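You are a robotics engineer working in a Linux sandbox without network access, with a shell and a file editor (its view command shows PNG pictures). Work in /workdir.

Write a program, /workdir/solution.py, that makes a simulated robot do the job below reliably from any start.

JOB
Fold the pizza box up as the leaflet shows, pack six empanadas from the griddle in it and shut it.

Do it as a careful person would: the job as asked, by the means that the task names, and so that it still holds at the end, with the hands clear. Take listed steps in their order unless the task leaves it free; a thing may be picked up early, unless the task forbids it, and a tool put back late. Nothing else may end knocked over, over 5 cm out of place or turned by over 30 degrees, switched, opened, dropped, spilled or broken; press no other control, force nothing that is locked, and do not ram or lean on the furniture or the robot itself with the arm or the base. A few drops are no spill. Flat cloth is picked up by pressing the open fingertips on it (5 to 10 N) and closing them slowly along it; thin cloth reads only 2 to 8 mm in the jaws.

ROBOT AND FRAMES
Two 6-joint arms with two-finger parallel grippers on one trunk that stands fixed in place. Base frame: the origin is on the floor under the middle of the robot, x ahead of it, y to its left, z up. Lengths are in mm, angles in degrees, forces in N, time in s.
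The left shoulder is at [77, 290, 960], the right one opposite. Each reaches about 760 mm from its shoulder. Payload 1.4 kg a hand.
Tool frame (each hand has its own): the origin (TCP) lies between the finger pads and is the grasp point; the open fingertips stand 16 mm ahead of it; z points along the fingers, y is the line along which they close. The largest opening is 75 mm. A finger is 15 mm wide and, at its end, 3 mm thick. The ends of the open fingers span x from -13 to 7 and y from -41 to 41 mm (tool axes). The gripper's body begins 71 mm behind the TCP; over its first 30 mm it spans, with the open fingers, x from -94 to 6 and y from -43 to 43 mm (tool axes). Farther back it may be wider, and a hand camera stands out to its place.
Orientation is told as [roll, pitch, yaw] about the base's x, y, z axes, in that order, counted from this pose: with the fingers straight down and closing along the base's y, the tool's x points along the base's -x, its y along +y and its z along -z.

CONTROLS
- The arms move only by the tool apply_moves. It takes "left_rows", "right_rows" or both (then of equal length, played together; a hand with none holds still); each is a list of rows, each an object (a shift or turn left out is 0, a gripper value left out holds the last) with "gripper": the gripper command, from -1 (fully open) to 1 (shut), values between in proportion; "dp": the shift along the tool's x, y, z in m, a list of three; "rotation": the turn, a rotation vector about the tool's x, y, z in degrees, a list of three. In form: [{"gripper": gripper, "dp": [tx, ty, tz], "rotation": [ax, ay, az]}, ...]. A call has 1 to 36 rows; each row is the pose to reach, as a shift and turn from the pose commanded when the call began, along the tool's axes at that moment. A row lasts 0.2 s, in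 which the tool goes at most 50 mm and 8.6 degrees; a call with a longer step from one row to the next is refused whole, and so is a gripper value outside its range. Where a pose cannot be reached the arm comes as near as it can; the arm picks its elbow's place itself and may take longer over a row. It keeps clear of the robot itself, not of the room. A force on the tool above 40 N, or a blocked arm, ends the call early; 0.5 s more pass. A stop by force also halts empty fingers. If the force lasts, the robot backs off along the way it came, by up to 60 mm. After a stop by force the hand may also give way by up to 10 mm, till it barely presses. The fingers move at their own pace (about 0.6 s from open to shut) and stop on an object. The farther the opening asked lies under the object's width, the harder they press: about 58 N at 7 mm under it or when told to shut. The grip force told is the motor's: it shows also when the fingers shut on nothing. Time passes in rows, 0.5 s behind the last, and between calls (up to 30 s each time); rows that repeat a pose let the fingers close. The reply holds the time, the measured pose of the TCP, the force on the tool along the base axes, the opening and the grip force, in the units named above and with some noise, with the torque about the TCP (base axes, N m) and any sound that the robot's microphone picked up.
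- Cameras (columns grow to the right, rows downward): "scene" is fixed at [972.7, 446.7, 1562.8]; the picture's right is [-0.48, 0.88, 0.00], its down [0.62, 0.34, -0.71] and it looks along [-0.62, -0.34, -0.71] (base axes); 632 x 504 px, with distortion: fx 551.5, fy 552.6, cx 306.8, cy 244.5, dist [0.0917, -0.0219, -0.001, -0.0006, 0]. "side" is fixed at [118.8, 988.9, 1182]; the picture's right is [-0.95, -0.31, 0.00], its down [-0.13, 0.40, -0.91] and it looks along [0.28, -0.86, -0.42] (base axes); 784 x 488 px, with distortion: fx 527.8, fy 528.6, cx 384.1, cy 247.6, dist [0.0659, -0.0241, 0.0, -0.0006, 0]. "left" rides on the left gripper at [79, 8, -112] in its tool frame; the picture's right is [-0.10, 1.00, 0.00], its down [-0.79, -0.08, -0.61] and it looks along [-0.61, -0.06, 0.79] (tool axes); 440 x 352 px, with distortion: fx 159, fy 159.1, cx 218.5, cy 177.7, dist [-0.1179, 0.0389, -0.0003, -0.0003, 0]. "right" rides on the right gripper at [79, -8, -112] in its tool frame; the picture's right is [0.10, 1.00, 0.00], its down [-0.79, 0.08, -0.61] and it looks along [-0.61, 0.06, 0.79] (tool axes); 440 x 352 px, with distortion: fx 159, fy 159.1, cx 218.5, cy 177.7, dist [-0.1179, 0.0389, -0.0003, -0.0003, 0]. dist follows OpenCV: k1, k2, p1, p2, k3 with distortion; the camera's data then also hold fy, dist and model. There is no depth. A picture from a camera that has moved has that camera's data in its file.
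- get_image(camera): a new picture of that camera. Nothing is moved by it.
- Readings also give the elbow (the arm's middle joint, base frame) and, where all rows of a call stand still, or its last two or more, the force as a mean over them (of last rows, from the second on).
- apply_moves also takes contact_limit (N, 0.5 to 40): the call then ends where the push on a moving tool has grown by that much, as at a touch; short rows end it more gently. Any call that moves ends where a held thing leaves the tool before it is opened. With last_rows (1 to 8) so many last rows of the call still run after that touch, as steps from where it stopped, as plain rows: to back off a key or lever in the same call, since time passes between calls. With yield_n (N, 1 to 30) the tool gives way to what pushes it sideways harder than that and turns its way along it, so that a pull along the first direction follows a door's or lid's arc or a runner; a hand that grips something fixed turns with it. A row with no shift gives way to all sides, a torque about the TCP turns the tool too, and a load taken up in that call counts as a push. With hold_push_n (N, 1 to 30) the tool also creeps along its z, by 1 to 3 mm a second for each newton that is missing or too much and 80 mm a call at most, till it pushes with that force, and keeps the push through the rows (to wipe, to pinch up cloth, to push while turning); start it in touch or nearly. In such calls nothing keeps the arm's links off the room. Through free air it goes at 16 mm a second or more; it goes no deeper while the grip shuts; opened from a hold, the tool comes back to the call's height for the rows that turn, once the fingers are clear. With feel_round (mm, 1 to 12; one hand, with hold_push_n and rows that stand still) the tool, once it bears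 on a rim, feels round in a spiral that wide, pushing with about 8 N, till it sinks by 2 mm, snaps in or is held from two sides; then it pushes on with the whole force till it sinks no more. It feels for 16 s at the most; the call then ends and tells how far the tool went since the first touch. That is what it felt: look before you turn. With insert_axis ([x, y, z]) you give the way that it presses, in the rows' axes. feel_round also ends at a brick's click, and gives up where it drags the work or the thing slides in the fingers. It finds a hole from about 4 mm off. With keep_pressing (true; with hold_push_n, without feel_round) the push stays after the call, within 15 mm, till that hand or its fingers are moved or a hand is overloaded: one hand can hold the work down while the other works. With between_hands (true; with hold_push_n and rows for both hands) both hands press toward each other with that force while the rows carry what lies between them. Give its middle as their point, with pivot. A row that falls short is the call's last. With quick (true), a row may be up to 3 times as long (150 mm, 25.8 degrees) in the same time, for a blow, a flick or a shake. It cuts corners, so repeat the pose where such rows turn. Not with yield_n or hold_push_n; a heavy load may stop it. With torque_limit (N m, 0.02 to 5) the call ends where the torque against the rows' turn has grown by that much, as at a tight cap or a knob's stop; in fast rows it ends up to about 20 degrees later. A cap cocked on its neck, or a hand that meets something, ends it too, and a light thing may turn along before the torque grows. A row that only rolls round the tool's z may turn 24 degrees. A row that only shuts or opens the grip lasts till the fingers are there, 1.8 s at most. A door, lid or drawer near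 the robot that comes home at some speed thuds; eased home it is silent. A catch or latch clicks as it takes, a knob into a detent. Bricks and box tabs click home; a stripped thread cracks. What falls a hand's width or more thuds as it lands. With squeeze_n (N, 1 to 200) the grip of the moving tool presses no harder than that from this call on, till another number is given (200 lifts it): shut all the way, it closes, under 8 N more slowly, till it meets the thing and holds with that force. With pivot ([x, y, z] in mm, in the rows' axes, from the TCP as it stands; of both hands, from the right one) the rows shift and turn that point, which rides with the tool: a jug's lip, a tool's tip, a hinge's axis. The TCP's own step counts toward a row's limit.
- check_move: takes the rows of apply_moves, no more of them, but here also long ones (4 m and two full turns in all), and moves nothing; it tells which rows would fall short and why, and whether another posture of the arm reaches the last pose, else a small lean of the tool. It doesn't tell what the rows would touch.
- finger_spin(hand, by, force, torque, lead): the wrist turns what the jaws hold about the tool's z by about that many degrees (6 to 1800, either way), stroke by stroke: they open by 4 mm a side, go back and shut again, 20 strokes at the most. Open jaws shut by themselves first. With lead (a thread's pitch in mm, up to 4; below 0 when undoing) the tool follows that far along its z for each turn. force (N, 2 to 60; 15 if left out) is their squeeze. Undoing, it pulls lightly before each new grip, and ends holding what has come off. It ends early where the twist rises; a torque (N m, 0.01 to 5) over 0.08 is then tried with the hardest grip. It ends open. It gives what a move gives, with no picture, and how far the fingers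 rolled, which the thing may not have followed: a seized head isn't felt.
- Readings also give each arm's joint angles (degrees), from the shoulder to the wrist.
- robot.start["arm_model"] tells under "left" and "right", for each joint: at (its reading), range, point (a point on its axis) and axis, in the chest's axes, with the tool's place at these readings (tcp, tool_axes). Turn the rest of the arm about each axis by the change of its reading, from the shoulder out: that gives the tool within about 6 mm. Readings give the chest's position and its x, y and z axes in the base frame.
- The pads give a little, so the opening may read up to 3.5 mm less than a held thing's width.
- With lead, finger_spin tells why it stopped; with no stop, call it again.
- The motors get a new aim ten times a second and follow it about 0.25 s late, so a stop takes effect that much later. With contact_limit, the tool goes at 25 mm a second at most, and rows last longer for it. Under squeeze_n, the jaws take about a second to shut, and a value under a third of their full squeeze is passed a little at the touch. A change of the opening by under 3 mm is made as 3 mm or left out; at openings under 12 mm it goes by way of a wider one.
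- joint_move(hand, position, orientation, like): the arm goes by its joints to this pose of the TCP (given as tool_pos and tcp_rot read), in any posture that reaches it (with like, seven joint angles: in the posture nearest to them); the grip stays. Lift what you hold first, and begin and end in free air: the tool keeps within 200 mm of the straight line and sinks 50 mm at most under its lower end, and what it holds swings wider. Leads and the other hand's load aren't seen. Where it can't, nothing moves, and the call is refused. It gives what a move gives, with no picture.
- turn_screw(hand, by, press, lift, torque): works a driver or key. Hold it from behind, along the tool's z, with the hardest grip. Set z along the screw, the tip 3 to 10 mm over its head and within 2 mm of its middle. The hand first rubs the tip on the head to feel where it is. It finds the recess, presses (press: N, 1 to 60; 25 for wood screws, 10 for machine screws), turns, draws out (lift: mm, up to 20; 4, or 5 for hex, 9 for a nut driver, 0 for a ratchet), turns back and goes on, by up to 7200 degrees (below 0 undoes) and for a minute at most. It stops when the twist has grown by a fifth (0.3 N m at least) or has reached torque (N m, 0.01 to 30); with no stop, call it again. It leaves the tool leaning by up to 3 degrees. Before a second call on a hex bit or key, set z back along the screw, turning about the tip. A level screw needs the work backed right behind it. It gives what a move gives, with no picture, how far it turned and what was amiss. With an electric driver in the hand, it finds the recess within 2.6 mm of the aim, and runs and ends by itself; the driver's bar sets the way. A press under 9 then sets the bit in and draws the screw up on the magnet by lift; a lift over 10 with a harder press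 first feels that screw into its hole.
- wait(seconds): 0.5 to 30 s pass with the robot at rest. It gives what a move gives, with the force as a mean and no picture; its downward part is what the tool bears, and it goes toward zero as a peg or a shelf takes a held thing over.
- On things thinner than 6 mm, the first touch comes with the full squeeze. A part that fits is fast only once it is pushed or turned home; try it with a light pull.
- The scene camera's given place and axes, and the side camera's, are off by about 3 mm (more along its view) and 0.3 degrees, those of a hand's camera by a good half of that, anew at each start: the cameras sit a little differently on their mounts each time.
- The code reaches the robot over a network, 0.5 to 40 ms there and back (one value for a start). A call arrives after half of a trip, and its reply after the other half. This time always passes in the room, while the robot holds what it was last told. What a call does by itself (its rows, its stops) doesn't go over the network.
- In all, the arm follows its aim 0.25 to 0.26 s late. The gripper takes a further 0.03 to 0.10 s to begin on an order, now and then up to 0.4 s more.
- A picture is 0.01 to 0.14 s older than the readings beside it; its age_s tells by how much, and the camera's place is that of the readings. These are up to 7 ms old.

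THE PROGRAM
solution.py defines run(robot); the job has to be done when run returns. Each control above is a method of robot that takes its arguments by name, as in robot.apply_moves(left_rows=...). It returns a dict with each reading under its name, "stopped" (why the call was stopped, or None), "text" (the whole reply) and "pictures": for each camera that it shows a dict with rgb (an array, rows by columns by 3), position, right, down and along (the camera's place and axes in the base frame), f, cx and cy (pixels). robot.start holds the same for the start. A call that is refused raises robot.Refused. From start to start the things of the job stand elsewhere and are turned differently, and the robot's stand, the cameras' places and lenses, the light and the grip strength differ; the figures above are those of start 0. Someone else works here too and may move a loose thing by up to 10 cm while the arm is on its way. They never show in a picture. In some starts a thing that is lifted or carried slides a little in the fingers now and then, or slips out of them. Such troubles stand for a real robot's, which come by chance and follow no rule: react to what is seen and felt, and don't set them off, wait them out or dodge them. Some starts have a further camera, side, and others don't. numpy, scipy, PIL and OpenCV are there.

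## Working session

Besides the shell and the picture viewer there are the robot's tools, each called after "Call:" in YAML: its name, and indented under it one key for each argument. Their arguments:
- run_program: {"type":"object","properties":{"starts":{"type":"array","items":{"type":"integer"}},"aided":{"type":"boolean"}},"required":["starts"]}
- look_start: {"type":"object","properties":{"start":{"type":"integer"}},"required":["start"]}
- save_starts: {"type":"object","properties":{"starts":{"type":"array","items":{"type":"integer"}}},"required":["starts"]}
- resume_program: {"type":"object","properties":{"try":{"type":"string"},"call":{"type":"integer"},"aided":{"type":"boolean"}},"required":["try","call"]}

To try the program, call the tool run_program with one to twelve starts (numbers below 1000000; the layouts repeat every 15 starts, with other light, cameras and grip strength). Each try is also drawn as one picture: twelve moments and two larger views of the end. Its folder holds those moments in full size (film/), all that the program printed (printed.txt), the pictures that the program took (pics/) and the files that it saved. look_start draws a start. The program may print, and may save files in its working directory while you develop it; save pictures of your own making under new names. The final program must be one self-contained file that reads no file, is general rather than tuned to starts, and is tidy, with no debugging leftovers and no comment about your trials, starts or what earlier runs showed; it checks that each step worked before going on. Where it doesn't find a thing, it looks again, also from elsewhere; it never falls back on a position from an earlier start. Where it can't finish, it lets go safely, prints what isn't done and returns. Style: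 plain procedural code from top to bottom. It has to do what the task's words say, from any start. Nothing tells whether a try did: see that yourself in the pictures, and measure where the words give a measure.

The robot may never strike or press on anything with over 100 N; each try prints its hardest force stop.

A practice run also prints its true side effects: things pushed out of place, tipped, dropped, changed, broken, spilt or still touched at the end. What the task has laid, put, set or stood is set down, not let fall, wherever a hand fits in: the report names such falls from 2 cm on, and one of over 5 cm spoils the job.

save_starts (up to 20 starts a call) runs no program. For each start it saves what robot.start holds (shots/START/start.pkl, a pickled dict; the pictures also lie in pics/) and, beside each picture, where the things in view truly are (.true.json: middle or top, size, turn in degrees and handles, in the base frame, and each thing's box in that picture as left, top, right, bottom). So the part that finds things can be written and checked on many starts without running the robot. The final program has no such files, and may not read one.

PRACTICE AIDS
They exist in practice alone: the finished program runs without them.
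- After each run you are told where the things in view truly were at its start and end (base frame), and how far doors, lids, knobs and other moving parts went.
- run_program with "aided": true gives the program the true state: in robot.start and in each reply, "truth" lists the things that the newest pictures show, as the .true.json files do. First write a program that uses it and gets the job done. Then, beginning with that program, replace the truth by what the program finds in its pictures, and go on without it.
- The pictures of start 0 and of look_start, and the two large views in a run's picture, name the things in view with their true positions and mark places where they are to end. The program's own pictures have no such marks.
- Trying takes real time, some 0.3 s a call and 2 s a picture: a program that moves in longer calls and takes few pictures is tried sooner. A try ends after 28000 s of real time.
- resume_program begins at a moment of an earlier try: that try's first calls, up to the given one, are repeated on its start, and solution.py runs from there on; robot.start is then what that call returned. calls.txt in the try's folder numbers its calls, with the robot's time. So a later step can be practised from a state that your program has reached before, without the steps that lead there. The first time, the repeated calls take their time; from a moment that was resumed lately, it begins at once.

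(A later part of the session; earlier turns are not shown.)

```bash
cd /workdir; cat dev/fold.py
```

```text
from ex import *
Z=np.array([0,0,-1.])
def G(w): return 1-w/37.5
sin=lambda a: np.sin(np.radians(a)); cos=lambda a: np.cos(np.radians(a))
def shift(h,at,d,psi=0):
    at=np.array([*at,3.]); d=np.array([*d,0.]); R=ori(psi); n=d/np.linalg.norm(d)
    mv(h,(at+[0,0,70],R,75),(at+[0,0,10],R,75),(at,R,75,0,None,8*Z),step=15)
    mv(h,(at+d,R,75,0,None,8*Z+5*n),step=10)
    mv(h,(at+d,R,75,0,None,8*Z),(at+d+[0,0,70],R,75),step=15); snap(h); wait(.5); setbox()
class Flap:
    def __init__(s,h,hinge,psi,name,L,pitch=0,flip=1):
        s.h,s.name,s.L=h,name,L; s.e=np.array([*hinge,0.]); s.d=rz(psi)@[0,1,0]; s.o=flip
        s.O=lambda a: ori(psi,a,pitch)@rz(0 if flip>0 else 180); s.zt=6*abs(sin(pitch))
    def P(s,x,z): return s.e+x*s.d+[0,0,z+s.zt]
def crack(f,D=22,sq=16,top=24,turn=5):
    h,O,o,L=f.h,f.O,f.o,f.L; x=L*cos(angle(f.name))+4
    mv(h,(f.P(x-75,70),O(0),75,-o),squeeze_n=sq)
    mv(h,(f.P(x-75,14),O(-2.3),75,-o),(f.P(x-75,2),O(-2.3),75,-o,None,D*Z,2*Z),step=12)
    mv(h,(f.P(x-75,2),O(-2.3),70,-o,0.0,D*Z,2*Z),tag='close')
    w=S['r'][h+'_gripper_width']
    mv(h,(f.P(x-75,2),O(top),w-2,-o,0.,D*Z),turn=turn,tag='crack')
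    mv(h,(f.P(x-75,2),O(top),75,-o,None,5*Z),(f.P(x-75,8),O(0),75,-o),(f.P(x-75,70),O(0),75,-o),turn=8); snap(h); wait(.5,'rest'); setbox()
def grab(f,sq=30,al=42):
    h,O,o,L=f.h,f.O,f.o,f.L; t0=angle(f.name); s=min(28,L*sin(t0)-1); plog('--- grab',f.name,t0,s)
    X=lambda t: L*cos(t)+1.5*sin(t); Zt=lambda t: 1.5+L*sin(t)-1.5*cos(t)-s; Wd=lambda t: s*cos(t)/sin(t)+3/sin(t)
    mv(h,(f.P(X(t0)+5,70),O(0),75,o),squeeze_n=sq)
    mv(h,(f.P(X(t0)+5,max(Zt(t0),0)),O(-3),75,o,None,1*Z),step=15,tag='in')
    w0=min(70,Wd(t0)+2)
    mv(h,(f.P(X(t0),max(Zt(t0),0)),O(-3),w0,o,None,1*Z),(f.P(X(t0)-1,max(Zt(t0),0)),O(-3),w0,o,None,1*Z),step=3,tag='near')
    ts=t0+(90-t0)*np.linspace(0,1,9)[1:]**1.5; way=[(f.P(X(t),Zt(t)),O(0),Wd(t),o,G(Wd(t)-2) if t<80 else 1,2*Z) for t in ts]
    mv(h,*way[:3],tag='th%.0f'%ts[2]); mv(h,*way[3:6],tag='th%.0f'%ts[5]); mv(h,*way[6:],way[-1],tag='th90')
    r=L-s; T=lambda t,r=r: f.P(r*cos(t)+1.5*sin(t),1.5+r*sin(t)-1.5*cos(t))
    mv(h,*[(T(90+a),O(a),3,o,1,3*Z) for a in np.linspace(0,al,8)[1:]],tag='rolled',turn=8); snap(h)
    t=90+al; zt=T(t)[2]-f.zt; way=[]
    for a in np.linspace(al,np.degrees(np.arcsin((zt-7)/75)),6):
        way.append((T(t),O(a),min(75,(zt-7)/sin(a)),o,None,8*Z))
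    mv(h,*way,turn=8,tag='opened')
    way=[(T(x),O(np.degrees(np.arcsin(max(0,T(x)[2]-f.zt-7)/75))),75,o,None,12*Z) for x in np.linspace(t,178,7)[1:]]
    mv(h,*way,turn=8,tag='flat'); snap(h)
    mv(h,*[(T(x,r),O(12),75,o) for x in(150,120,100)],(f.P(40,r),O(5),75,o),(f.P(40,90),O(0),75,o),turn=8,step=15); snap(h); wait(.5,'rest'); setbox()
def foldup(f,goal=80):
    plog('=====',f.name)
    for i in range(5):
        a=angle(f.name)
        if a>goal: break
        crack(f) if a<13 else grab(f)
def lean(h,tip,psi=None,least=0,room=22):
    "hand pointing away from its shoulder, leaning no more than needed"
    p=B['c']+B['R']@np.array(tip,float); d=p-[60,-300*SG[h],0]
    az=np.degrees(np.arctan2(d[1],d[0])-np.arctan2(B['R'][1,0],B['R'][0,0]))
    for t in range(least,55,3):
        R=rz(az)@ry(-t)@rz(0 if psi is None else psi-az)@R0
        a,A=reading(h,p-B['R']@R@[0,0,16],B['R']@R); q=ik(h,a,A)
        if q[2]>25+room: break
    return R,t
def hold(h,uv,F=22,least=0):
    R,t=lean(h,[*uv,3],least=least); z=3+6*sin(t); plog('hold',h,uv,t); HOLD[h]=(uv,R,z)
    mv(h,([*uv,90],R,75)); mv(h,([*uv,z+12],R,75),([*uv,z],R,75,0,None,F*Z),step=15,tag='held')
def letgo(h,up=90):
    uv,R,z=HOLD.pop(h); mv(h,([*uv,z],R,75),([*uv,up],R,75),step=20)
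def arcfold(f,top=172,k=0.005):
    h,O,o,L=f.h,f.O,f.o,f.L; t0=angle(f.name); s0=min(18,L*sin(t0)-4); plog('--- arc',f.name,t0,s0)
    X=lambda t: L*cos(t)+1.5*sin(t); Ez=lambda t: 1.5+L*sin(t)-1.5*cos(t); r=L-18
    M=lambda t: k*min(t-t0,0.424*t+7)*1000
    T=lambda t: f.P(r*cos(t)+1.5*sin(t),1.5+r*sin(t)-1.5*cos(t)); N=lambda t: -f.d*sin(t)-Z*cos(t)
    mv(h,(f.P(X(t0)+9,70),O(0),75,o)); mv(h,(f.P(X(t0)+9,Ez(t0)-s0),O(0),75,o),step=20,tag='in')
    way=[(f.P(X(t0),Ez(t0)-s0),O(0),75,o,None,-3*f.d)]
    for t in np.arange(t0,90,8):
        s=np.interp(t,[50,90],[s0,18]); way.append((f.P(X(t),Ez(t)-s),O(0),75,o,None,-4*f.d-Z*np.interp(t,[50,80],[2,0])))
    mv(h,*way[:5],step=6,tag='a'); 
    if way[5:]: mv(h,*way[5:],step=8,tag='b')
    way=[(T(t),O(0),75,o,None,N(t)*M(t)/r) for t in np.linspace(95,top,9)]
    mv(h,*way[:4],tag='c'); mv(h,*way[4:7],tag='d'); mv(h,*way[7:],way[-1],tag='e'); snap(h)
    mv(h,*[(T(t),O(0),75,o) for t in(150,120,90)],(f.P(20,r+5),O(0),75,o),(f.P(20,90),O(0),75,o),step=15); snap(h); wait(.5,'rest'); setbox()
def foldup(f,top=172,k=0.005):
    plog('=====',f.name)
    for i in range(4):
        if angle(f.name)>13: break
        crack(f)
    arcfold(f,top,k)
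def crack2(f,a=8,D=16,F2=4,sq=11,top=33,turn=7):
    h,O,o,L=f.h,f.O,f.o,f.L; t0=angle(f.name); w=a+L*cos(t0)+6; r0=-np.degrees(3/w)
    plog('--- crack2',f.name,a,D,F2,sq,top,turn)
    mv(h,(f.P(-a,70),O(0),w,-o),squeeze_n=sq)
    mv(h,(f.P(-a,14),O(r0),w,-o),(f.P(-a,2),O(r0),w,-o,None,D*Z,F2*Z),step=12)
    mv(h,(f.P(-a,2),O(r0),w-6,-o,1,D*Z,F2*Z),tag='close')
    w=S['r'][h+'_gripper_width']
    mv(h,(f.P(-a,2),O(top),w-1,-o,1,D*Z),turn=turn,tag='crack')
    mv(h,(f.P(-a,2),O(top),75,-o,None,5*Z),(f.P(-a-12,8),O(top/2),75,-o),(f.P(-a-12,70),O(0),75,-o),turn=8); snap(h); wait(.5,'rest'); setbox()
FL=dict(RS=Flap('left',(101.5,40),-90,'right side',51.8),LS=Flap('left',(-101.5,60),90,'left side',51.8,flip=-1),
 RW=Flap('left',(97.1,255),-90,'right lid wing',44),LW=Flap('left',(-97.1,255),90,'left lid wing',44,flip=-1),LF=Flap('left',(0,346),0,'lid flap',44.3),
 IW=Flap('right',(0,-159.3),180,'inner wall',50.2,flip=-1))
def lift1(f,mode,P=8,lead=5,top=40,steps=(8,16,24,32,40)):
    h,L=f.h,f.L; plog('--- lift1',f.name,mode,P,lead); psi=np.degrees(np.arctan2(f.d[1],f.d[0]))-90
    O=(lambda a: ori(psi,a)@rz(90)@np.eye(3)) if mode=='x' else f.O
    if mode=='x' and (O(0)[:,0]@f.d)>0: O=lambda a: ori(psi,a)@rz(-90)
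    half=6 if mode=='x' else 3
    def T(t,dx=0,dz=0):
        a=t+lead; c=f.P(L*cos(t)+dx,L*sin(t)+dz); return c+half*(f.d*cos(a)-Z*sin(a))
    mv(h,(T(0,7,70),O(lead),0),squeeze_n=200); snap(h)
    mv(h,(T(0,7,12),O(lead),0),(T(0,7),O(lead),0,0,None,4*Z),step=12,tag='down')
    mv(h,(T(0),O(lead),0,0,None,4*Z-P*f.d),step=6,tag='push')
    t0=0
    for t1 in steps:
        mv(h,*[(T(t),O(t+lead),0,0,None,-P*(f.d*cos(t)-Z*sin(t))+min(2.5,t/6)*(-f.d*sin(t)-Z*cos(t))) for t in np.linspace(t0,t1,int((t1-t0)/4)+1)[1:]],tag='t%d'%t1); t0=t1
    mv(h,(T(t0,12),O(t0+lead),0),(T(t0,15,50),O(10),0)); snap(h); wait(.5,'rest'); setbox()
def crack3(f,D=16,F2=6,top=36,n=5,aend=8):
    h,O,o,L=f.h,f.O,f.o,f.L; t0=angle(f.name); plog('--- crack3',f.name,D,F2,top,n)
    x0=L*cos(t0); r0=-2.3
    mv(h,(f.P(x0+4-75,70),O(0),75,-o),squeeze_n=200)
    mv(h,(f.P(x0+4-75,14),O(r0),75,-o),(f.P(x0+4-75,2),O(r0),75,-o,None,D*Z,F2*Z),step=12)
    a0=min(67-x0,aend+12)
    mv(h,(f.P(-a0,2),O(r0),a0+x0,-o,G(a0+x0-1.5),D*Z,F2*Z),tag='close')
    way=[]
    for s in np.linspace(0,1,n+1)[1:]:
        t=top*s; a=a0+(aend-a0)*s; dx,dz=a+L*cos(t),L*sin(t); w=np.hypot(dx,dz)
        way.append((f.P(-a,2),O(r0+np.degrees(np.arctan2(dz,dx))),w,-o,G(w-1.5),(D+2)*Z))
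    mv(h,*way,turn=8.5,tag='crack'); R=way[-1][1]
    mv(h,(f.P(-a,2),R,75,-o,None,5*Z),(f.P(-a-12,8),O(15),75,-o),(f.P(-a-12,70),O(0),75,-o),turn=8); snap(h); wait(.5,'rest'); setbox()
def tipnow(h,f):
    p,R=true(h); return (p+R@[0,f*S['r'][h+'_gripper_width']/2,16]-B['c'])@B['R']
def crack4(f,D=18,Fi=4,sq=13,top=36,turn=3,a=16):
    h,O,o,L=f.h,f.O,f.o,f.L; t0=angle(f.name); plog('--- crack4',f.name,D,Fi,sq,top,turn,a)
    x0=L*cos(t0); w=min(75,a+x0+7); r0=-np.degrees(3/w); P=f.P(x0+7-w,3)
    mv(h,(P+[0,0,67],O(0),w,-o),squeeze_n=sq)
    mv(h,(P+[0,0,10],O(r0),w,-o),(P,O(r0),w,-o,None,3*Z,3*Z),step=12,tag='land')
    P=tipnow(h,-o)
    mv(h,(P,O(r0),w,-o,None,D*Z,3*Z-2*f.d),(P,O(r0),w-7,-o,1,D*Z,3*Z-Fi*f.d),tag='close')
    w=S['r'][h+'_gripper_width']; P=tipnow(h,-o); a=w-x0; way=[]
    for t in np.arange(turn,top+1,turn)*1.0:
        dx,dz=a+L*cos(max(t,t0)),L*sin(t)
        way.append((P,O(r0+np.degrees(np.arctan2(dz,dx))),np.hypot(dx,dz),-o,1,D*Z,-Fi*f.d))
    mv(h,*way,turn=8.5,tag='crack'); R=way[-1][1]
    mv(h,(P,R,75,-o,None,5*Z),(P-8*f.d+[0,0,6],O(15),75,-o),(P-8*f.d+[0,0,67],O(0),75,-o),turn=8); snap(h); wait(.5,'rest'); setbox()
def foldup(f,top=140,k=0.005):
    plog('=====',f.name)
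    for i in range(4):
        if angle(f.name)>9: break
        crack4(f,top=36)
    arcfold(f,top,k)
SS=np.linspace(0,66,23)
FING=np.array([[x,y*np.interp(s,[0,16,71],[3,7,22])*(1 if x>0 else .6),-s] for s in SS for x in(6,np.interp(s,[0,16,44,66],[-6,-20,-50,-94])) for y in(-1,1)])
def reachout(R,d,up):
    P=FING@R.T; return (P[P[:,2]<up]@d).max()
def ear(h,su,sv,R,top=140,r=40,zt=24):
    nm=('right' if su>0 else 'left'); sg=angle(nm+' side'); name=nm+(' back ear' if sv>0 else ' front ear'); plog('=====',name,sg)
    e=np.array([su*cos(sg),0,sin(sg)]); n=np.array([-su*sin(sg),0,cos(sg)]); v=np.array([0,sv,0.]); H=np.array([su*101.5,sv*98.2,1.5])+zt*e
    def T(t,gap=0):
        m=sin(t)*v-cos(t)*n; return H+r*(cos(t)*v+sin(t)*n)+m*(1.5+gap+reachout(R,-m,50-zt))
    m=lambda t: sin(t)*v-cos(t)*n
    t0=angle(name)
    mv(h,(T(t0,10)+[0,0,60],R,0),squeeze_n=200); mv(h,(T(t0,10),R,0),tag='in')
    ts=np.linspace(t0,top,15); way=[(T(t),R,0,0,None,-m(t)*(0.5+t/100)) for t in ts]
    mv(h,*way[:8],tag='half'); mv(h,*way[8:],way[-1],tag='top'); snap(h)
    mv(h,*[(T(t,2),R,0) for t in(120,100,80)],(T(70,8),R,0),(T(70,8)+[0,0,60],R,0)); snap(h); wait(.5,'rest'); setbox()
def recover(h,g=-1):
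    p,R=cmd[h]; play({h:[(p,R,g),(p,R,g),(p+[0,0,70],R,g)]},quiet=True); cmd[h]=pose(S['r'],h); snap(h); wait(.5,'recovered'); setbox()
def foldup(f,top=140,k=0.005):
    plog('=====',f.name)
    for i in range(4):
        if angle(f.name)>9: break
        try: crack4(f,top=36)
        except Far: recover(f.h)
    arcfold(f,top,k)
def grab2(f,al=0,D=6,sq=45):
    h,O,o,L=f.h,f.O,f.o,f.L; t0=angle(f.name); s=min(26,L*sin(t0)-1); plog('--- grab2',f.name,t0,s)
    X=lambda t: L*cos(t)+1.5*sin(t); Zt=lambda t: 1.5+L*sin(t)-1.5*cos(t)-s; Wd=lambda t: s*cos(t)/sin(t)+3/sin(t)
    w0=min(75,Wd(t0)+18); low=Zt(t0)<4; r0=-2.3*low
    mv(h,(f.P(X(t0)+8,70),O(0),w0,o),squeeze_n=sq)
    mv(h,(f.P(X(t0)+8,Zt(t0)+10),O(r0),w0,o),(f.P(X(t0)+8,Zt(t0)),O(r0),w0,o,None,low*3*Z),step=15,tag='in')
    ts=np.degrees(np.arctan2(s,np.linspace(s/np.tan(np.radians(t0)),0,11)))
    way=[(f.P(X(t),Zt(t)),O(0),Wd(t),o,G(Wd(t)-3) if t<89 else 1,(D if low else 2)*Z) for t in ts]
    mv(h,*way[:6],tag='th%.0f'%ts[5]); mv(h,*way[6:],way[-1],tag='th90')
    r=L-s; T=lambda t,r=r: f.P(r*cos(t)+1.5*sin(t),1.5+r*sin(t)-1.5*cos(t))
    if al:
        way=[(T(90+a),O(a),3,o,1,3*Z) for a in np.linspace(0,al,8)]
        mv(h,*way[1:],tag='rolled',turn=8); mv(h,*way[-2::-1],tag='back',turn=8)
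    mv(h,(f.P(10,r),O(0),60),(f.P(12,r),O(0),60),(f.P(20,75),O(0),60),step=20); snap(h); wait(.5,'rest'); setbox()
def foldup(f,al=45):
    plog('=====',f.name)
    for i in range(7):
        a=angle(f.name)
        if a>60: break
        try: crack4(f) if a<9 else grab2(f,al*(a>28))
        except Far: recover(f.h)
FL['IW']=Flap('left',(0,-159.3),180,'inner wall',50.2,flip=-1)
```

```bash
cd /workdir; cat dev/front.py; cat dev/f2.py
```

```text
from fold import *
def outside(P0,R,org,axes,ext,mh):
    for s in np.arange(-25,70,1.):
        q=(P0+s*mh+FING@R.T-org)@axes.T
        if not((q[:,0]>ext[0])&(q[:,0]<ext[1])&(q[:,1]>ext[2])&(q[:,1]<ext[3])&(q[:,2]<1.5)).any(): break
    return P0+s*mh
def ear2(h,su,sv,R,top=135,r=38,zt=26):
    nm=('right' if su>0 else 'left'); sg=angle(nm+' side'); name=nm+(' back ear' if sv>0 else ' front ear'); plog('=====',name,sg)
    e=np.array([su*cos(sg),0,sin(sg)]); n=np.array([-su*sin(sg),0,cos(sg)]); v=np.array([0,sv,0.]); H=np.array([su*101.5,sv*98.2,1.5])
    m=lambda t: sin(t)*v-cos(t)*n
    def T(t,gap=0):
        b=cos(t)*v+sin(t)*n; mh=m(t)*[1,1,0]; mh/=np.linalg.norm(mh)
        return outside(H+zt*e+r*b,R,H,np.array([e,b,m(t)]),(0,51,0,61),mh)+gap*mh
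    t0=angle(name)
    mv(h,(T(t0,12)+[0,0,65],R,0),squeeze_n=200); mv(h,(T(t0,12),R,0),tag='in')
    ts=np.linspace(t0,top,15); way=[(T(t),R,0,0,None,-m(t)*(0.5+t/100)) for t in ts]
    mv(h,*way[:8],tag='half'); mv(h,*way[8:],tag="top"); wait(3)
    mv(h,*[(T(t,2),R,0) for t in(120,100,80)],(T(65,8),R,0),(T(65,8)+[0,0,65],R,0)); snap(h); wait(.5,'rest'); setbox()
def place(h,x,y,yaw,at=(0,20),D=8):
    at=np.array([*at,3.])
    for i in range(3):
        d=(np.array([x,y,740])-B['c'])@B['R']; a=yaw-np.degrees(np.arctan2(B['R'][1,0],B['R'][0,0])); plog('place',d,a)
        if np.linalg.norm(d)<8 and abs(a)<3: break
        R=ori(0); e=d+rz(a)@at; n=(e-at)/np.linalg.norm(e-at)
        mv(h,(at+[0,0,80],R,75),(at+[0,0,10],R,75),(at,R,75,0,None,D*Z),step=20)
        mv(h,(at,R,75,0,None,D*Z+.5*D*n),(e,ori(a),75,0,None,D*Z+.5*D*n),step=8)
        p=tipnow(h,0); mv(h,(p,ori(a),75,0,None,D*Z),(p+[0,0,80],ori(a),75),step=15); snap(h); wait(.5,'placed'); setbox()
def leanR(h,tip,t,psi):
    d=B['c']+B['R']@np.array(tip,float)-[60,-300*SG[h],0]; az=np.degrees(np.arctan2(d[1],d[0])-np.arctan2(B['R'][1,0],B['R'][0,0])); return rz(az)@ry(-t)@rz(psi-az)@R0
def hold2(h,uv,t,psi,F=20,w=0):
    R=leanR(h,[*uv,3],t,psi); z=3+6*abs(R[2,0])+(w/2+1)*abs(R[2,1]); HOLD[h]=(uv,R,z,w)
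    mv(h,([*uv,90],R,w),squeeze_n=200); mv(h,([*uv,z+12],R,w),([*uv,z],R,w,0,None,F*Z),step=15,tag='held')
def letgo2(h,up=90):
    uv,R,z,w=HOLD.pop(h); mv(h,([*uv,z],R,w),([*uv,up],R,w),step=20)
def crack5(f,D=18,Fi=4,sq=13,top=36,turn=3,a=16,t0=None,stage=99,dw=0):
    h,O,o,L=f.h,f.O,f.o,f.L; t0=angle(f.name) if t0 is None else t0; plog('--- crack5',f.name,D,Fi,sq,top,turn,a,t0)
    x0=L*cos(t0); w=min(75,a+x0+7); r0=-np.degrees(3/w); P=f.P(x0+7-w,3)
    mv(h,(P+[0,0,67],O(0),w,-o),squeeze_n=sq)
    mv(h,(P+[0,0,10],O(r0),w,-o),(P,O(r0),w,-o,None,3*Z,3*Z),step=12,tag='land')
    P=tipnow(h,-o)
    mv(h,(P,O(r0),w,-o,None,D*Z,3*Z-2*f.d),(P,O(r0),w-7,-o,1,D*Z,3*Z-Fi*f.d),tag='close')
    w=S['r'][h+'_gripper_width']; P=tipnow(h,-o); a=w-x0; way=[]
    for t in np.arange(turn,top+1,turn)*1.0:
        dx,dz=a+L*cos(max(t,t0)),L*sin(t)
        way.append((P,O(r0+np.degrees(np.arctan2(dz,dx))),np.hypot(dx,dz),-o,1,D*Z,-Fi*f.d))
    for i in range(0,len(way),stage):
        mv(h,*way[i:i+stage],turn=8.5,tag='crack')
        if stage<99: snap(h); wait(.5,'')
    R=way[-1][1]; dw and wait(dw,"dwell")
    mv(h,(P,R,75,-o,None,5*Z),(P-8*f.d+[0,0,6],O(15),75,-o),(P-8*f.d+[0,0,67],O(0),75,-o),turn=8); snap(h); wait(.5,'rest'); setbox()
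FL['IW']=Flap('left',(-22,-156),180,'inner wall',53.5,flip=-1)
LAG={}
def track(h,ws,tag=None,gain=.8,cap=9,reset=False,**kw):
    "move through waypoints (tip,R,w,f[,g]) adding the joint lag seen so far"
    if reset or h not in LAG: LAG[h]=np.zeros(6)
    way=[]
    for w in ws:
        a,A,g=W(h,*w); q=ik(h,a,A); way.append((*fk(h,q+LAG[h]),g))
    r=play({h:way},quiet=True,**kw); brief([h],tag); chk(r)
    d=LAG[h]+gain*(q-ik(h,*pose(r,h))); LAG[h]=d*min(1,cap/max(abs(d).max(),1e-6))
def FP(x,z,u): return np.array([u,-101.5+x,z])
def plough(u=-10,lam=35,p=-15):
    h='right'; R=ori(0,lam,p); z0=1.7+6*sin(-p)*cos(lam); plog('--- plough')
    mv(h,(FP(-120,70,u),R,75,-1)); mv(h,(FP(-120,12,u),R,75,-1),(FP(-120,z0,u),R,75,-1,None,3*Z),step=12,tag='land')
    mv(h,(FP(-104,z0,u),R,75,-1,None,3*Z+[0,5,0]),step=5,tag='push'); snap(h)
    mv(h,(FP(-90,18,u),R,75,-1,None,[0,5,1]),step=6,tag='up1'); snap(h)
    mv(h,(FP(-66,40,u),R,75,-1,None,[0,4,1]),(FP(-42,56,u),R,75,-1,None,[0,3,1]),step=10,tag='up2'); snap(h)
    mv(h,(FP(-90,30,u),R,75,-1),(FP(-135,40,u),R,75,-1),(FP(-150,80,u),R,75,-1),step=20); snap(h); wait(.5,'rest')
def chain(t1,phi,r):
    a=np.array([-cos(t1),sin(t1)])*51.2+[0,1.5]; b=a+6.6*np.array([-cos(t1+phi/2),sin(t1+phi/2)])
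    t=t1+phi; return b+r*np.array([-cos(t),sin(t)])-1.5*np.array([sin(t),cos(t)])
def roll(u=-10,p=-25):
    h='right'; plog('--- roll'); O=lambda l: ori(0,l,p)
    mv(h,(FP(-135,60,u),O(45),0,1),squeeze_n=30); mv(h,(FP(-125,18,u),O(45),0,1),(FP(-85,20,u),O(45),0,1),tag='in',step=15)
    track(h,[(FP(-55,50,u),O(50),0,1)],'a',reset=True,step=10)
    track(h,[(FP(-25,75,u),O(55),25,1)],'b',step=10); snap(h)
    track(h,[(FP(0,82,u),O(55),45,1)],'c',step=10); snap(h)
    for phi,r,zl in((45,32,40),(65,31,38),(85,30,36),(105,30,32),(125,30,28),(145,30,24),(160,30,22)):
        U=chain(90,phi,r); d=U-[-2,zl]; track(h,[(FP(*U,u),O(np.degrees(np.arctan2(d[1],d[0]))),np.linalg.norm(d),1)],'phi%d'%phi,step=8,turn=5); snap(h)
    snap('side'); mark('roll')
    track(h,[(FP(8,20,u),O(0),10,1,1)]*5,'shut',squeeze_n=60); snap(h); snap('side')
    track(h,[(FP(20,20,u),O(0),40,1)]*3,'open'); mv(h,(FP(20,100,u),O(0),40,1)); snap(h); snap('side'); wait(.5,'rest')
def push(t1,phi,r,k=5.):
    U=chain(t1,phi,r); Hm=np.array([-cos(t1),sin(t1)])*53+[0,1.5]; M=lambda t,t0: k*max(0,min(t-t0,.424*t+7))
    A=np.array([[U[1]-1.5,-U[0]],[U[1]-Hm[1],Hm[0]-U[0]]]); F=np.linalg.solve(A,[M(t1,15)*(1+.15*(t1>70)),M(phi/2,5)])
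    return U,np.array([0,*F])
def roll(u=-10,p=-32,r=33):
    h='right'; plog('--- roll'); O=lambda l: ori(0,l,p)
    mv(h,(FP(-130,60,u),O(45),0,1),squeeze_n=60); mv(h,(FP(-120,24,u),O(45),0,1),(FP(*chain(16,12,r),u)+[0,-8,0],O(45),0,1),tag='in',step=15)
    def way(t1,phi,l,w):
        U,F=push(t1,phi,r)
        if np.linalg.norm(F)>7: F*=7/np.linalg.norm(F)
        return (FP(*U,u)+[0,-1.5,1.5+4*sin(-p)*(t1+phi>120)],O(l),w,1,None,F)
    mv(h,way(25,22,45,0),way(35,32,45,0),way(48,42,45,0),tag='a',step=8); snap(h)
    mv(h,way(60,52,45,20),way(70,62,40,40),tag='b',step=8); snap(h)
    mv(h,way(78,75,35,52),tag='c',step=6); snap(h)
    mv(h,way(84,90,28,52),tag='d',step=6); snap(h)
    mv(h,way(88,105,22,48),tag='e',step=6); snap(h); snap('side'); mark('roll')
    for phi,l,D,Fv in((120,15,7,2),(135,10,8,3),(150,5,7,3),(165,0,5,3)):
        U=chain(90,phi,r); w=(U[0]+2)/cos(l)
        mv(h,(FP(*U,u),O(l),w,1,None,D*Z,[0,Fv,0]),tag='phi%d'%phi,step=4,turn=3); snap(h)
    snap('side')
    mv(h,*[(FP(8,20,u),O(0),10,1,1,3*Z,[0,2,0])]*5,tag='shut'); snap(h); snap('side')
    mv(h,*[(FP(20,20,u),O(0),40,1)]*3,tag='open'); mv(h,(FP(20,100,u),O(0),40,1)); snap(h); snap('side'); wait(.5,'rest')
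def plough(u=-10,lam=35,p=-15,top=120):
    h='right'; R=ori(0,lam,p); z0=1.7+6*sin(-p)*cos(lam); plog('--- plough')
    def T(f):
        if f<55: s=np.interp(f,[5,55],[6,22]); return FP(-51.2-57*cos(f)+s*sin(lam),max(z0,57*sin(f)-s*cos(lam)+2),u)
        return FP(-51.2-35*cos(f)-3*sin(f),2+35*sin(f)-2*cos(f),u)
    mv(h,(FP(-120,70,u),R,75,-1)); mv(h,(FP(-120,12,u),R,75,-1),(FP(-120,z0,u),R,75,-1,None,3*Z),step=12,tag='land')
    mv(h,(T(5),R,75,-1,None,3*Z+[0,5,0]),step=5,tag='push')
    mv(h,*[(T(f),R,75,-1,None,[0,6,0]) for f in(12,20,28)],step=6,tag='28'); snap(h)
    mv(h,*[(T(f),R,75,-1,None,[0,4,-1]) for f in(37,46,55)],step=6,tag='55'); snap(h)
    mv(h,*[(T(f),R,75,-1,None,[0,3,-1.5]) for f in(66,78,90)],step=8,tag='90'); snap(h)
    mv(h,*[(T(f),R,75,-1,None,[0,2.5,-3]) for f in np.linspace(100,top,3)],step=8,tag='top'); snap(h)
    mv(h,(T(90),R,75,-1),(T(60),R,75,-1),(FP(-105,35,u),R,75,-1),(FP(-125,80,u),R,75,-1),step=20); snap(h); wait(.5,'rest')
def roll(u=-10,p=-32,r=28):
    h='right'; plog('--- roll'); O=lambda l: ori(0,l,p)
    def C(t1,f):
        t=t1+f; return np.array([-cos(t1),sin(t1)])*51.2+[0,1.5]+(r+6.6)*np.array([-cos(t),sin(t)])-4*np.array([sin(t),cos(t)])
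    mv(h,(FP(-110,70,u),O(45),0,1),squeeze_n=60); mv(h,(FP(-100,32,u),O(45),0,1),(FP(*C(0,55),u),O(45),0,1),tag='in',step=15)
    def way(t1,f,l,w,F=2.5): return (FP(*C(t1,f),u),O(l),w,1,None,F*np.array([0,cos(t1),-sin(t1)]))
    mv(h,way(5,70,45,0,1),way(12,80,45,0),way(30,85,45,0),tag='a',step=8); snap(h)
    mv(h,way(45,85,42,15),way(60,85,38,30),tag='b',step=8); snap(h)
    mv(h,way(75,88,32,46),tag='c',step=6); snap(h)
    mv(h,way(87,95,25,44,3),tag='d',step=6); snap(h); snap('side'); mark('roll')
    for phi,l,D,Fv in((110,20,5,0),(125,15,7,1),(140,10,8,2),(155,5,7,2),(168,0,5,2)):
        U=chain(90,phi,r); w=(U[0]+2)/cos(l)
        mv(h,(FP(*U,u),O(l),w,1,None,D*Z,[0,Fv,0]),tag='phi%d'%phi,step=4,turn=3); snap(h)
    snap('side')
    mv(h,*[(FP(8,20,u),O(0),10,1,1,3*Z,[0,1,0])]*5,tag='shut'); snap(h); snap('side')
    mv(h,*[(FP(20,20,u),O(0),40,1)]*3,tag='open'); mv(h,(FP(20,100,u),O(0),40,1)); snap(h); snap('side'); wait(.5,'rest')
def plough(u=-15,lam=35,p=-15,p2=-30,top=108):
    h='right'; R=ori(0,lam,p); z0=1.7+6*sin(-p)*cos(lam); plog('--- plough'); R2=ori(0,lam,p2)
    def T(f,s): return FP(-55-53*cos(f)+s*sin(lam),max(z0,53*sin(f)-s*cos(lam)+2),u)
    mv(h,(FP(-120,70,u),R,75,-1),squeeze_n=40); mv(h,(FP(-120,12,u),R,75,-1),(FP(-120,z0,u),R,75,-1,None,3*Z),step=12,tag='land')
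    mv(h,(T(5,6),R,75,-1,None,3*Z+[0,5,0]),step=5,tag='push')
    mv(h,*[(T(f,s),R,75,-1,None,[0,6,0]) for f,s in((14,9),(23,13),(32,17))],step=6,tag='32'); snap(h)
    mv(h,(T(40,20),R2,30,-1,None,[0,4,-1]),step=6,turn=4,tag='40'); snap(h)
    mv(h,(T(45,21),R2,12,-1,None,[0,3,-2]),(T(50,22),R2,7,-1,None,[0,2,-3]),*[(T(55,22),R2,3,-1,1,[0,2,-3])]*4,step=6,tag='shut'); snap(h)
    d=tipnow(h,0)-FP(-57,1.5,u); r=np.linalg.norm(d[1:]); plog('r',r)
    way=[(FP(-57-r*cos(f),1.5+r*sin(f),u),ori(0,90-f,p2),3,0,1,4*Z) for f in np.linspace(55,top,9)]
    mv(h,*way[:6],tag='mid'); mv(h,*way[6:],*way[-1:]*5,tag='top'); snap(h)
    mv(h,*way[::-1],tag='back'); a=way[0]
    mv(h,*[(a[0],a[1],40,0)]*2,(a[0]+[0,-30,45],a[1],40,0),(FP(-125,90,u),R,40,0),step=20); snap(h); wait(.5,'rest')
def track(h,ws,tag=None,gain=.8,cap=11,reset=False,**kw):
    if reset or h not in LAG: LAG[h]=np.zeros(6)
    way=[]
    for w in ws:
        a,A,g=W(h,*w); q=ik(h,*W(h,*w[:5])[:2]); d=ik(h,a,A)-q+LAG[h]; d*=min(1,cap/max(abs(d).max(),1e-6)); way.append((*fk(h,q+d),g))
    r=play({h:way},quiet=True,**kw); e=tipnow(h,w[3])-w[0]; brief([h],tag and tag+' e%s lag%s'%(e.round().astype(int),d.round().astype(int))); chk(r)
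    LAG[h]=np.clip(LAG[h]+gain*(q-ik(h,*pose(r,h))),-cap,cap); return e
def roll(u=-10,p=-32,r=27,F=5):
    h='right'; plog('--- roll'); O=lambda l: ori(0,l,p)
    def C(t1,f):
        t=t1+f; return np.array([-cos(t1),sin(t1)])*57.5+[0,1.5]+r*np.array([-cos(t),sin(t)])-4*np.array([sin(t),cos(t)])
    mv(h,(FP(-110,70,u),O(45),0,1),squeeze_n=60); mv(h,(FP(-100,30,u),O(45),0,1),(FP(*C(3,48),u),O(45),0,1),tag='in',step=15)
    def way(t1,f,l,w,F=F): return (FP(*C(t1,f),u),O(l),w,1,None,F*np.array([0,cos(t1),-sin(t1)]))
    track(h,[way(10,70,45,0,3)],'10',reset=True,step=6)
    for a in((20,80,45,0),(32,85,45,0),(44,85,42,10),(56,85,38,22),(68,88,34,36),(78,92,30,42),(86,98,25,42)):
        track(h,[way(*a)],'%d'%a[0],step=6); snap(h)
    snap('side'); mark('roll')
    for phi,l,D,Fv in((112,20,6,0),(126,15,7,1),(140,10,8,2),(154,5,7,3),(168,0,5,3)):
        U=chain(90,phi,r); w=(U[0]+2)/cos(l)
        track(h,[(FP(*U,u),O(l),w,1,None,D*Z,[0,Fv,0])],tag='phi%d'%phi,step=4,turn=3); snap(h)
    snap('side')
    mv(h,*[(FP(8,24,u),O(0),10,1,1,3*Z,[0,1,0])]*5,tag='shut'); snap(h); snap('side')
    mv(h,*[(FP(20,20,u),O(0),40,1)]*3,tag='open'); mv(h,(FP(20,100,u),O(0),40,1)); snap(h); snap('side'); wait(.5,'rest')
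def plough(u=-15,lam=35,p=-15,p2=-30,top=110):
    h='right'; R=ori(0,lam,p); z0=1.7+6*sin(-p)*cos(lam); plog('--- plough'); R2=ori(0,lam,p2)
    def T(f,s): return FP(-55-53*cos(f)+s*sin(lam),max(z0,53*sin(f)-s*cos(lam)+2),u)
    mv(h,(FP(-120,70,u),R,75,-1),squeeze_n=40); mv(h,(FP(-120,12,u),R,75,-1),(FP(-120,z0,u),R,75,-1,None,3*Z),step=12,tag='land')
    mv(h,(T(5,6),R,75,-1,None,3*Z+[0,5,0]),step=5,tag='push')
    mv(h,*[(T(f,s),R,75,-1,None,[0,6,0]) for f,s in((14,9),(23,13),(32,17))],step=6,tag='32')
    mv(h,(T(40,20),R2,30,-1,None,[0,4,-1]),step=6,turn=4,tag='40')
    mv(h,(T(45,21),R2,12,-1,None,[0,3,-2]),(T(50,22),R2,7,-1,None,[0,2,-3]),*[(T(55,22),R2,3,-1,1,[0,2,-3])]*4,step=6,tag='shut'); snap(h)
    d=tipnow(h,0)-FP(-57,6,u); r=np.linalg.norm(d[1:]); plog('r',r)
    P=lambda t1,f,F: (FP(-56.5*cos(t1)-r*cos(f),4+56.5*sin(t1)+r*sin(f),u),ori(0,90-f,p2),3,0,1,F)
    way=[P(0,f,4*Z) for f in np.linspace(55,top,9)]
    mv(h,*way[:6],tag='mid'); mv(h,*way[6:],*way[-1:]*5,tag='top'); snap(h)
    mv(h,*[P(t,f,5*np.array([0,sin(t),cos(t)])*min(1,t/20)) for t,f in((8,100),(16,97),(24,95),(32,95),(40,95),(48,97))],tag='lift'); snap(h)
    a=P(22,75,None); mv(h,P(35,85,None),a,tag='back')
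    mv(h,*[(a[0],a[1],40,0)]*2,(a[0]+[0,-15,50],a[1],40,0),(FP(-110,110,u),R,40,0),step=20); snap(h); wait(.5,'rest')
def raisewall(u=-10,p=-30,lam=45):
    h='right'; R=ori(0,lam,p); plog('--- raise'); t0=angle('front wall')
    def T(t): 
        if t<55: return FP(-53*cos(t)+14*sin(lam)-5,max(6,53*sin(t)-14*cos(lam)-2),u)
        return FP(-38*cos(t)-4.5*sin(t),1.5+38*sin(t)-4.5*cos(t),u)
    mv(h,(FP(-95,70,u),R,0),squeeze_n=60); mv(h,(FP(-75,8,u),R,0),(T(t0)+[0,-4,0],R,0),step=12,tag='in')
    way=lambda t: (T(t),R,0,0,None,5.5*np.array([0,sin(t),cos(t)]))
    for i,t in enumerate((t0+10,45,60,72,82,90)): track(h,[way(t)],'t%d'%t,reset=i==0,step=5)
    snap(h); mv(h,(T(70),R,0),(T(50)+[0,-15,0],R,0),(FP(-75,50,u),R,0),step=12); snap(h); wait(.5,'rest')
def roll(u=-10,p=-32,r=27):
    h='right'; plog('--- roll'); O=lambda l: ori(0,l,p)
    def C(t1,f):
        t=t1+f; return np.array([-cos(t1),sin(t1)])*57.5+[0,1.5]+r*np.array([-cos(t),sin(t)])-4*np.array([sin(t),cos(t)])
    t0=angle('front wall'); f0=angle('wall top')+angle('inner wall')
    mv(h,(FP(*C(t0,f0)+[-20,5],u),O(45),0,1),squeeze_n=60); mv(h,(FP(*C(t0,f0),u),O(45),0,1),tag='in',step=8)
    def way(t1,f,l,w,F): return (FP(*C(t1,f),u),O(l),w,1,None,F*np.array([0,sin(t1+f-10),cos(t1+f-10)]))
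    for i,a in enumerate(((56,64,45,15,2),(65,76,40,32,3.5),(73,88,34,44,5),(81,98,28,42,6),(88,106,24,39,7))):
        track(h,[way(*a)],'%d'%a[0],step=6,reset=i==0); snap(h)
    snap('side'); mark('roll')
    for phi,l,D,Fv in((118,18,7,1),(130,14,8,2),(142,10,8,3),(154,5,7,4),(168,0,5,4)):
        U=chain(90,phi,r); w=(U[0]+2)/cos(l)
        track(h,[(FP(*U,u),O(l),w,1,None,D*Z,[0,Fv,0])],tag='phi%d'%phi,step=4,turn=3); snap(h)
    snap('side')
    mv(h,*[(FP(8,24,u),O(0),10,1,1,3*Z,[0,1,0])]*5,tag='shut'); snap(h); snap('side')
    mv(h,*[(FP(20,20,u),O(0),40,1)]*3,tag='open'); mv(h,(FP(20,100,u),O(0),40,1)); snap(h); snap('side'); wait(.5,'rest')
def bend(f,top=145,F=7,dw=9,r=36):
    h,O,o=f.h,f.O,f.o; plog('--- bend',f.name)
    T=lambda t: f.P(r*cos(t)+1.5*sin(t),1.5+r*sin(t)-1.5*cos(t)); N=lambda t: -f.d*sin(t)-Z*cos(t)
    mv(h,(f.P(36,75),O(0),40,o)); mv(h,(f.P(36,35),O(0),40,o),step=20)
    mv(h,*[(T(t),O(0),40,o,None,N(t)*F*min(1,(t-70)/50)) for t in np.linspace(85,top,9)],tag='bent')
    wait(dw,'dwell %d'%dw)
    mv(h,*[(T(t),O(0),40,o) for t in(130,110,90)],(f.P(20,r+5),O(0),40,o),(f.P(20,80),O(0),40,o),step=15); snap(h); wait(.5,'rest'); setbox()
from front import *
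import model as M
def hingelift(top=30,v=50):
    h='left'; plog('--- hingelift'); sg=angle('right side'); P=np.array([101.5,v,20.]); H=np.array([0,-101.5,1.5])
    R=ry(-8)@ori(-90); mv(h,(P+[0,0,70],R,50),squeeze_n=40); mv(h,(P,R,50),*[(P,R,3,0,1)]*5,tag='grip')
    way=[(H+rx(t)@(P-H),rx(t)@R,3,0,1,np.array([0,0,3*min(1,t/12)])) for t in np.linspace(0,top,9)]
    mv(h,*way,tag='up'); snap(h); wait(4,'dw'); mv(h,*[w[:5] for w in way[::-1]],tag='down')
    mv(h,*[(P,R,50)]*3,(P+[0,0,80],R,50)); snap(h); wait(.5,'rest'); setbox()
def C(t1,f,r=36):
    t=t1+f; k=np.clip((f-20)/70,0,1); a=np.array([-cos(t1),sin(t1)])*51.2+[0,1.5]; w=t1+min(f,90)
    return a+6.6*np.array([-cos(w),sin(w)])+r*np.array([-cos(t),sin(t)])-3.5*np.array([sin(t),cos(t)])
def sweep(u=-10,p=-28):
    h='right'; plog('--- sweep'); O=lambda l: ori(0,l,p); t0=angle('front wall'); zt=1.7+6*sin(-p)*cos(45)
    def E(t,s=18): return FP(-108*cos(t)+s*sin(45)-5,max(zt,108*sin(t)-s*cos(45)),u)
    mv(h,(FP(-128,70,u),O(45),0),squeeze_n=60); mv(h,(FP(-128,zt+2,u),O(45),0),(E(t0),O(45),0),step=12,tag='in')
    N=lambda t: np.array([0,sin(t),cos(t)])
    mv(h,*[(E(t),O(45),0,0,None,N(t)*3*min(1,(t-t0)/12)) for t in np.linspace(t0,45,6)],step=8,tag='45'); snap(h)
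    def way(t1,f,l,w,F,F2=None): return (FP(*C(t1,f),u),O(l),w,1,None,F*N(t1+f),F2)
    for i,a in enumerate(((58,10,45,0,3),(72,10,45,0,3),(88,12,45,15,3.5),(92,30,45,30,5),(92,50,42,42,5.5),(91,70,36,48,5.5),(90,90,30,48,5.5))):
        track(h,[way(*a)],'%d/%d'%a[:2],step=8,reset=i==0,gain=.5); snap(h)
    snap('side'); mark('roll')
    for f,l,D,Fv in((105,24,7,1),(120,18,8,2),(135,12,8,3),(150,6,7,4),(165,0,5,4)):
        U=C(90,f,32); w=(U[0]+2)/cos(l)
        track(h,[(FP(*U,u),O(l),w,1,None,D*Z,[0,Fv,0])],tag='phi%d'%f,step=4,turn=3,gain=.5); snap(h)
    snap('side')
    mv(h,*[(FP(8,24,u),O(0),10,1,1,3*Z,[0,1,0])]*5,tag='shut'); snap(h); snap('side')
    mv(h,*[(FP(20,20,u),O(0),40,1)]*3,tag='open'); mv(h,(FP(20,100,u),O(0),40,1)); snap(h); snap('side'); wait(.5,'rest')
def hold2(h,uv,t,psi,F=20,w=0):
    R=leanR(h,[*uv,3],t,psi); z=3+6*abs(R[2,0])+(w/2+1)*abs(R[2,1]); HOLD[h]=(uv,R,z,w)
    mv(h,([*uv,90],R,w),squeeze_n=200); mv(h,([*uv,z+12],R,w),([*uv,z-1],R,w),([*uv,z-2],R,w),([*uv,z-2],R,w,0,None,F*Z/3),([*uv,z-2],R,w,0,None,F*Z),step=15,tag='held')
def hingelift(top=30,v=50,D=20):
    h='left'; plog('--- hingelift'); P=np.array([101.5,v,20.]); H=np.array([0,-101.5,1.5])
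    R=ry(-1)@ori(-90); mv(h,(P+[0,0,70],R,50),squeeze_n=25); mv(h,(P,R,50),*[(P,R,3,0,1)]*5,tag='grip')
    way=[(H+rx(t)@(P-H),ry(-t/6)@rx(t*.8)@R,3,0,1,np.array([0,0,3*min(1,t/12)])) for t in np.linspace(0,top,9)]
    mv(h,*way,tag='up'); snap(h); wait(4,'dw'); mv(h,*[w[:5] for w in way[:2:-1]],tag='down'); letgo2('right')
    mv(h,*[w[:5] for w in way[2::-1]],(P,R,3,0,1,D*Z),tag='pressed',squeeze_n=200)
def nudge(f,top=100):
    h,O,o=f.h,f.O,f.o; r=36; T=lambda t: f.P(r*cos(t)+1.5*sin(t),1.5+r*sin(t)-1.5*cos(t))
    mv(h,(f.P(30,80),O(0),0)); mv(h,(f.P(30,35),O(0),0),(T(top)+3*f.d,O(0),0,0,None,-2*f.d),step=10,tag='nudged'); mv(h,(f.P(30,35),O(0),0),(f.P(30,90),O(0),0),step=10); wait(.5,'rest')
def sweep(u=-10,p=-28):
    h='right'; plog('--- sweep'); O=lambda l: ori(0,l,p); t0=angle('front wall'); zt=1.7+6*sin(-p)*cos(45)
    def E(t,s=18): return FP(-108*cos(t)+s*sin(45)-5,max(zt,108*sin(t)-s*cos(45)),u)
    mv(h,(FP(-128,70,u),O(45),0),squeeze_n=60); mv(h,(FP(-128,zt+2,u),O(45),0),(E(t0),O(45),0),step=12,tag='in')
    N=lambda t: np.array([0,sin(t),cos(t)])
    mv(h,*[(E(t),O(45),0,0,None,N(t)*3*min(1,(t-t0)/12)) for t in np.linspace(t0,45,6)],step=8,tag='45'); snap(h)
    def way(t1,f,l,w,F,F2=None): return (FP(*C(t1,f),u),O(l),w,1,None,F*N(t1+f),F2)
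    for i,a in enumerate(((58,10,45,0,3),(72,10,45,0,3),(88,12,45,15,3.5),(90,30,45,30,5),(90,50,42,42,5.5),(90,70,36,48,5.5),(90,90,30,48,5.5))):
        track(h,[way(*a)],'%d/%d'%a[:2],step=8,reset=i==0,gain=.5); snap(h); a[1]>20 and (snap('side'),wait(.5,''))
    mark('roll')
    for f,l,D,Fv in((105,24,7,1),(120,18,8,2),(135,12,8,3),(150,6,7,4),(165,0,5,4)):
        U=C(90,f,32); w=(U[0]+2)/cos(l)
        e=track(h,[(FP(*U,u),O(l),w,1,None,D*Z,[0,Fv,0])],tag='phi%d'%f,step=4,turn=3,gain=.5); snap(h)
        if e[2]>20: raise Far()
    snap('side')
    mv(h,*[(FP(8,24,u),O(0),10,1,1,3*Z,[0,1,0])]*5,tag='shut'); snap(h); snap('side')
    mv(h,*[(FP(20,20,u),O(0),40,1)]*3,tag='open'); mv(h,(FP(20,100,u),O(0),40,1)); snap(h); snap('side'); wait(.5,'rest')
def lock(u=-10,p=-28):
    h='right'; O=lambda l: ori(0,l,p); way=[]
    for f,l,D,Fv,r in((105,24,7,1,32),(120,18,7,2,35),(135,12,7,3,39),(150,5,6,4,43)):
        U=C(90,f,r); w=(U[0]+2)/cos(l); way.append((FP(*U,u),O(l),w,1,None,D*Z,[0,Fv,0]))
    mv(h,*way,step=6,turn=3,tag='150')
    mv(h,(FP(28,6,u),O(0),31,1,None,6*Z,[0,2,0]),step=6,tag='low')
    mv(h,*[(FP(8,6,u),O(0),10,1,1,2*Z,[0,1,0])]*6,tag='shut',squeeze_n=200); snap(h); snap('side')
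    mv(h,*[(FP(20,10,u),O(0),34,1)]*3,tag='open'); mv(h,(FP(20,100,u),O(0),34,1)); snap(h); snap('side'); wait(.5,'rest')
def lock(u=-10,p=-28):
    h='right'; O=lambda l: ori(0,l,p)
    def way(f,l,D,Fv,r):
        U=C(90,f,r); w=(U[0]+2)/cos(l); return (FP(*U,u),O(l),w,1,None,D*Z,[0,Fv,0])
    mv(h,way(100,15,7,2,38),way(110,0,8,4,42),step=6,turn=4,tag='110')
    mv(h,way(122,-3,10,5,43),way(135,-3,12,5,44),step=6,tag='135')
    for D in(13,17,21):
        mv(h,(FP(29,6,u),O(-3),32,1,None,D*Z,[0,5,0]),step=6,tag='low')
        if tipnow(h,1)[2]<10: break
    mv(h,(FP(29,6,u),O(-3),32,1,None,3*Z,[0,5,0]),*[(FP(8,6,u),O(0),10,1,1,0*Z,[0,3,0])]*6,tag='shut',squeeze_n=200,step=8); snap(h); snap('side')
    mv(h,*[(FP(20,10,u),O(0),34,1)]*3,tag='open'); mv(h,(FP(20,100,u),O(0),34,1)); snap(h); snap('side'); wait(.5,'rest')
```

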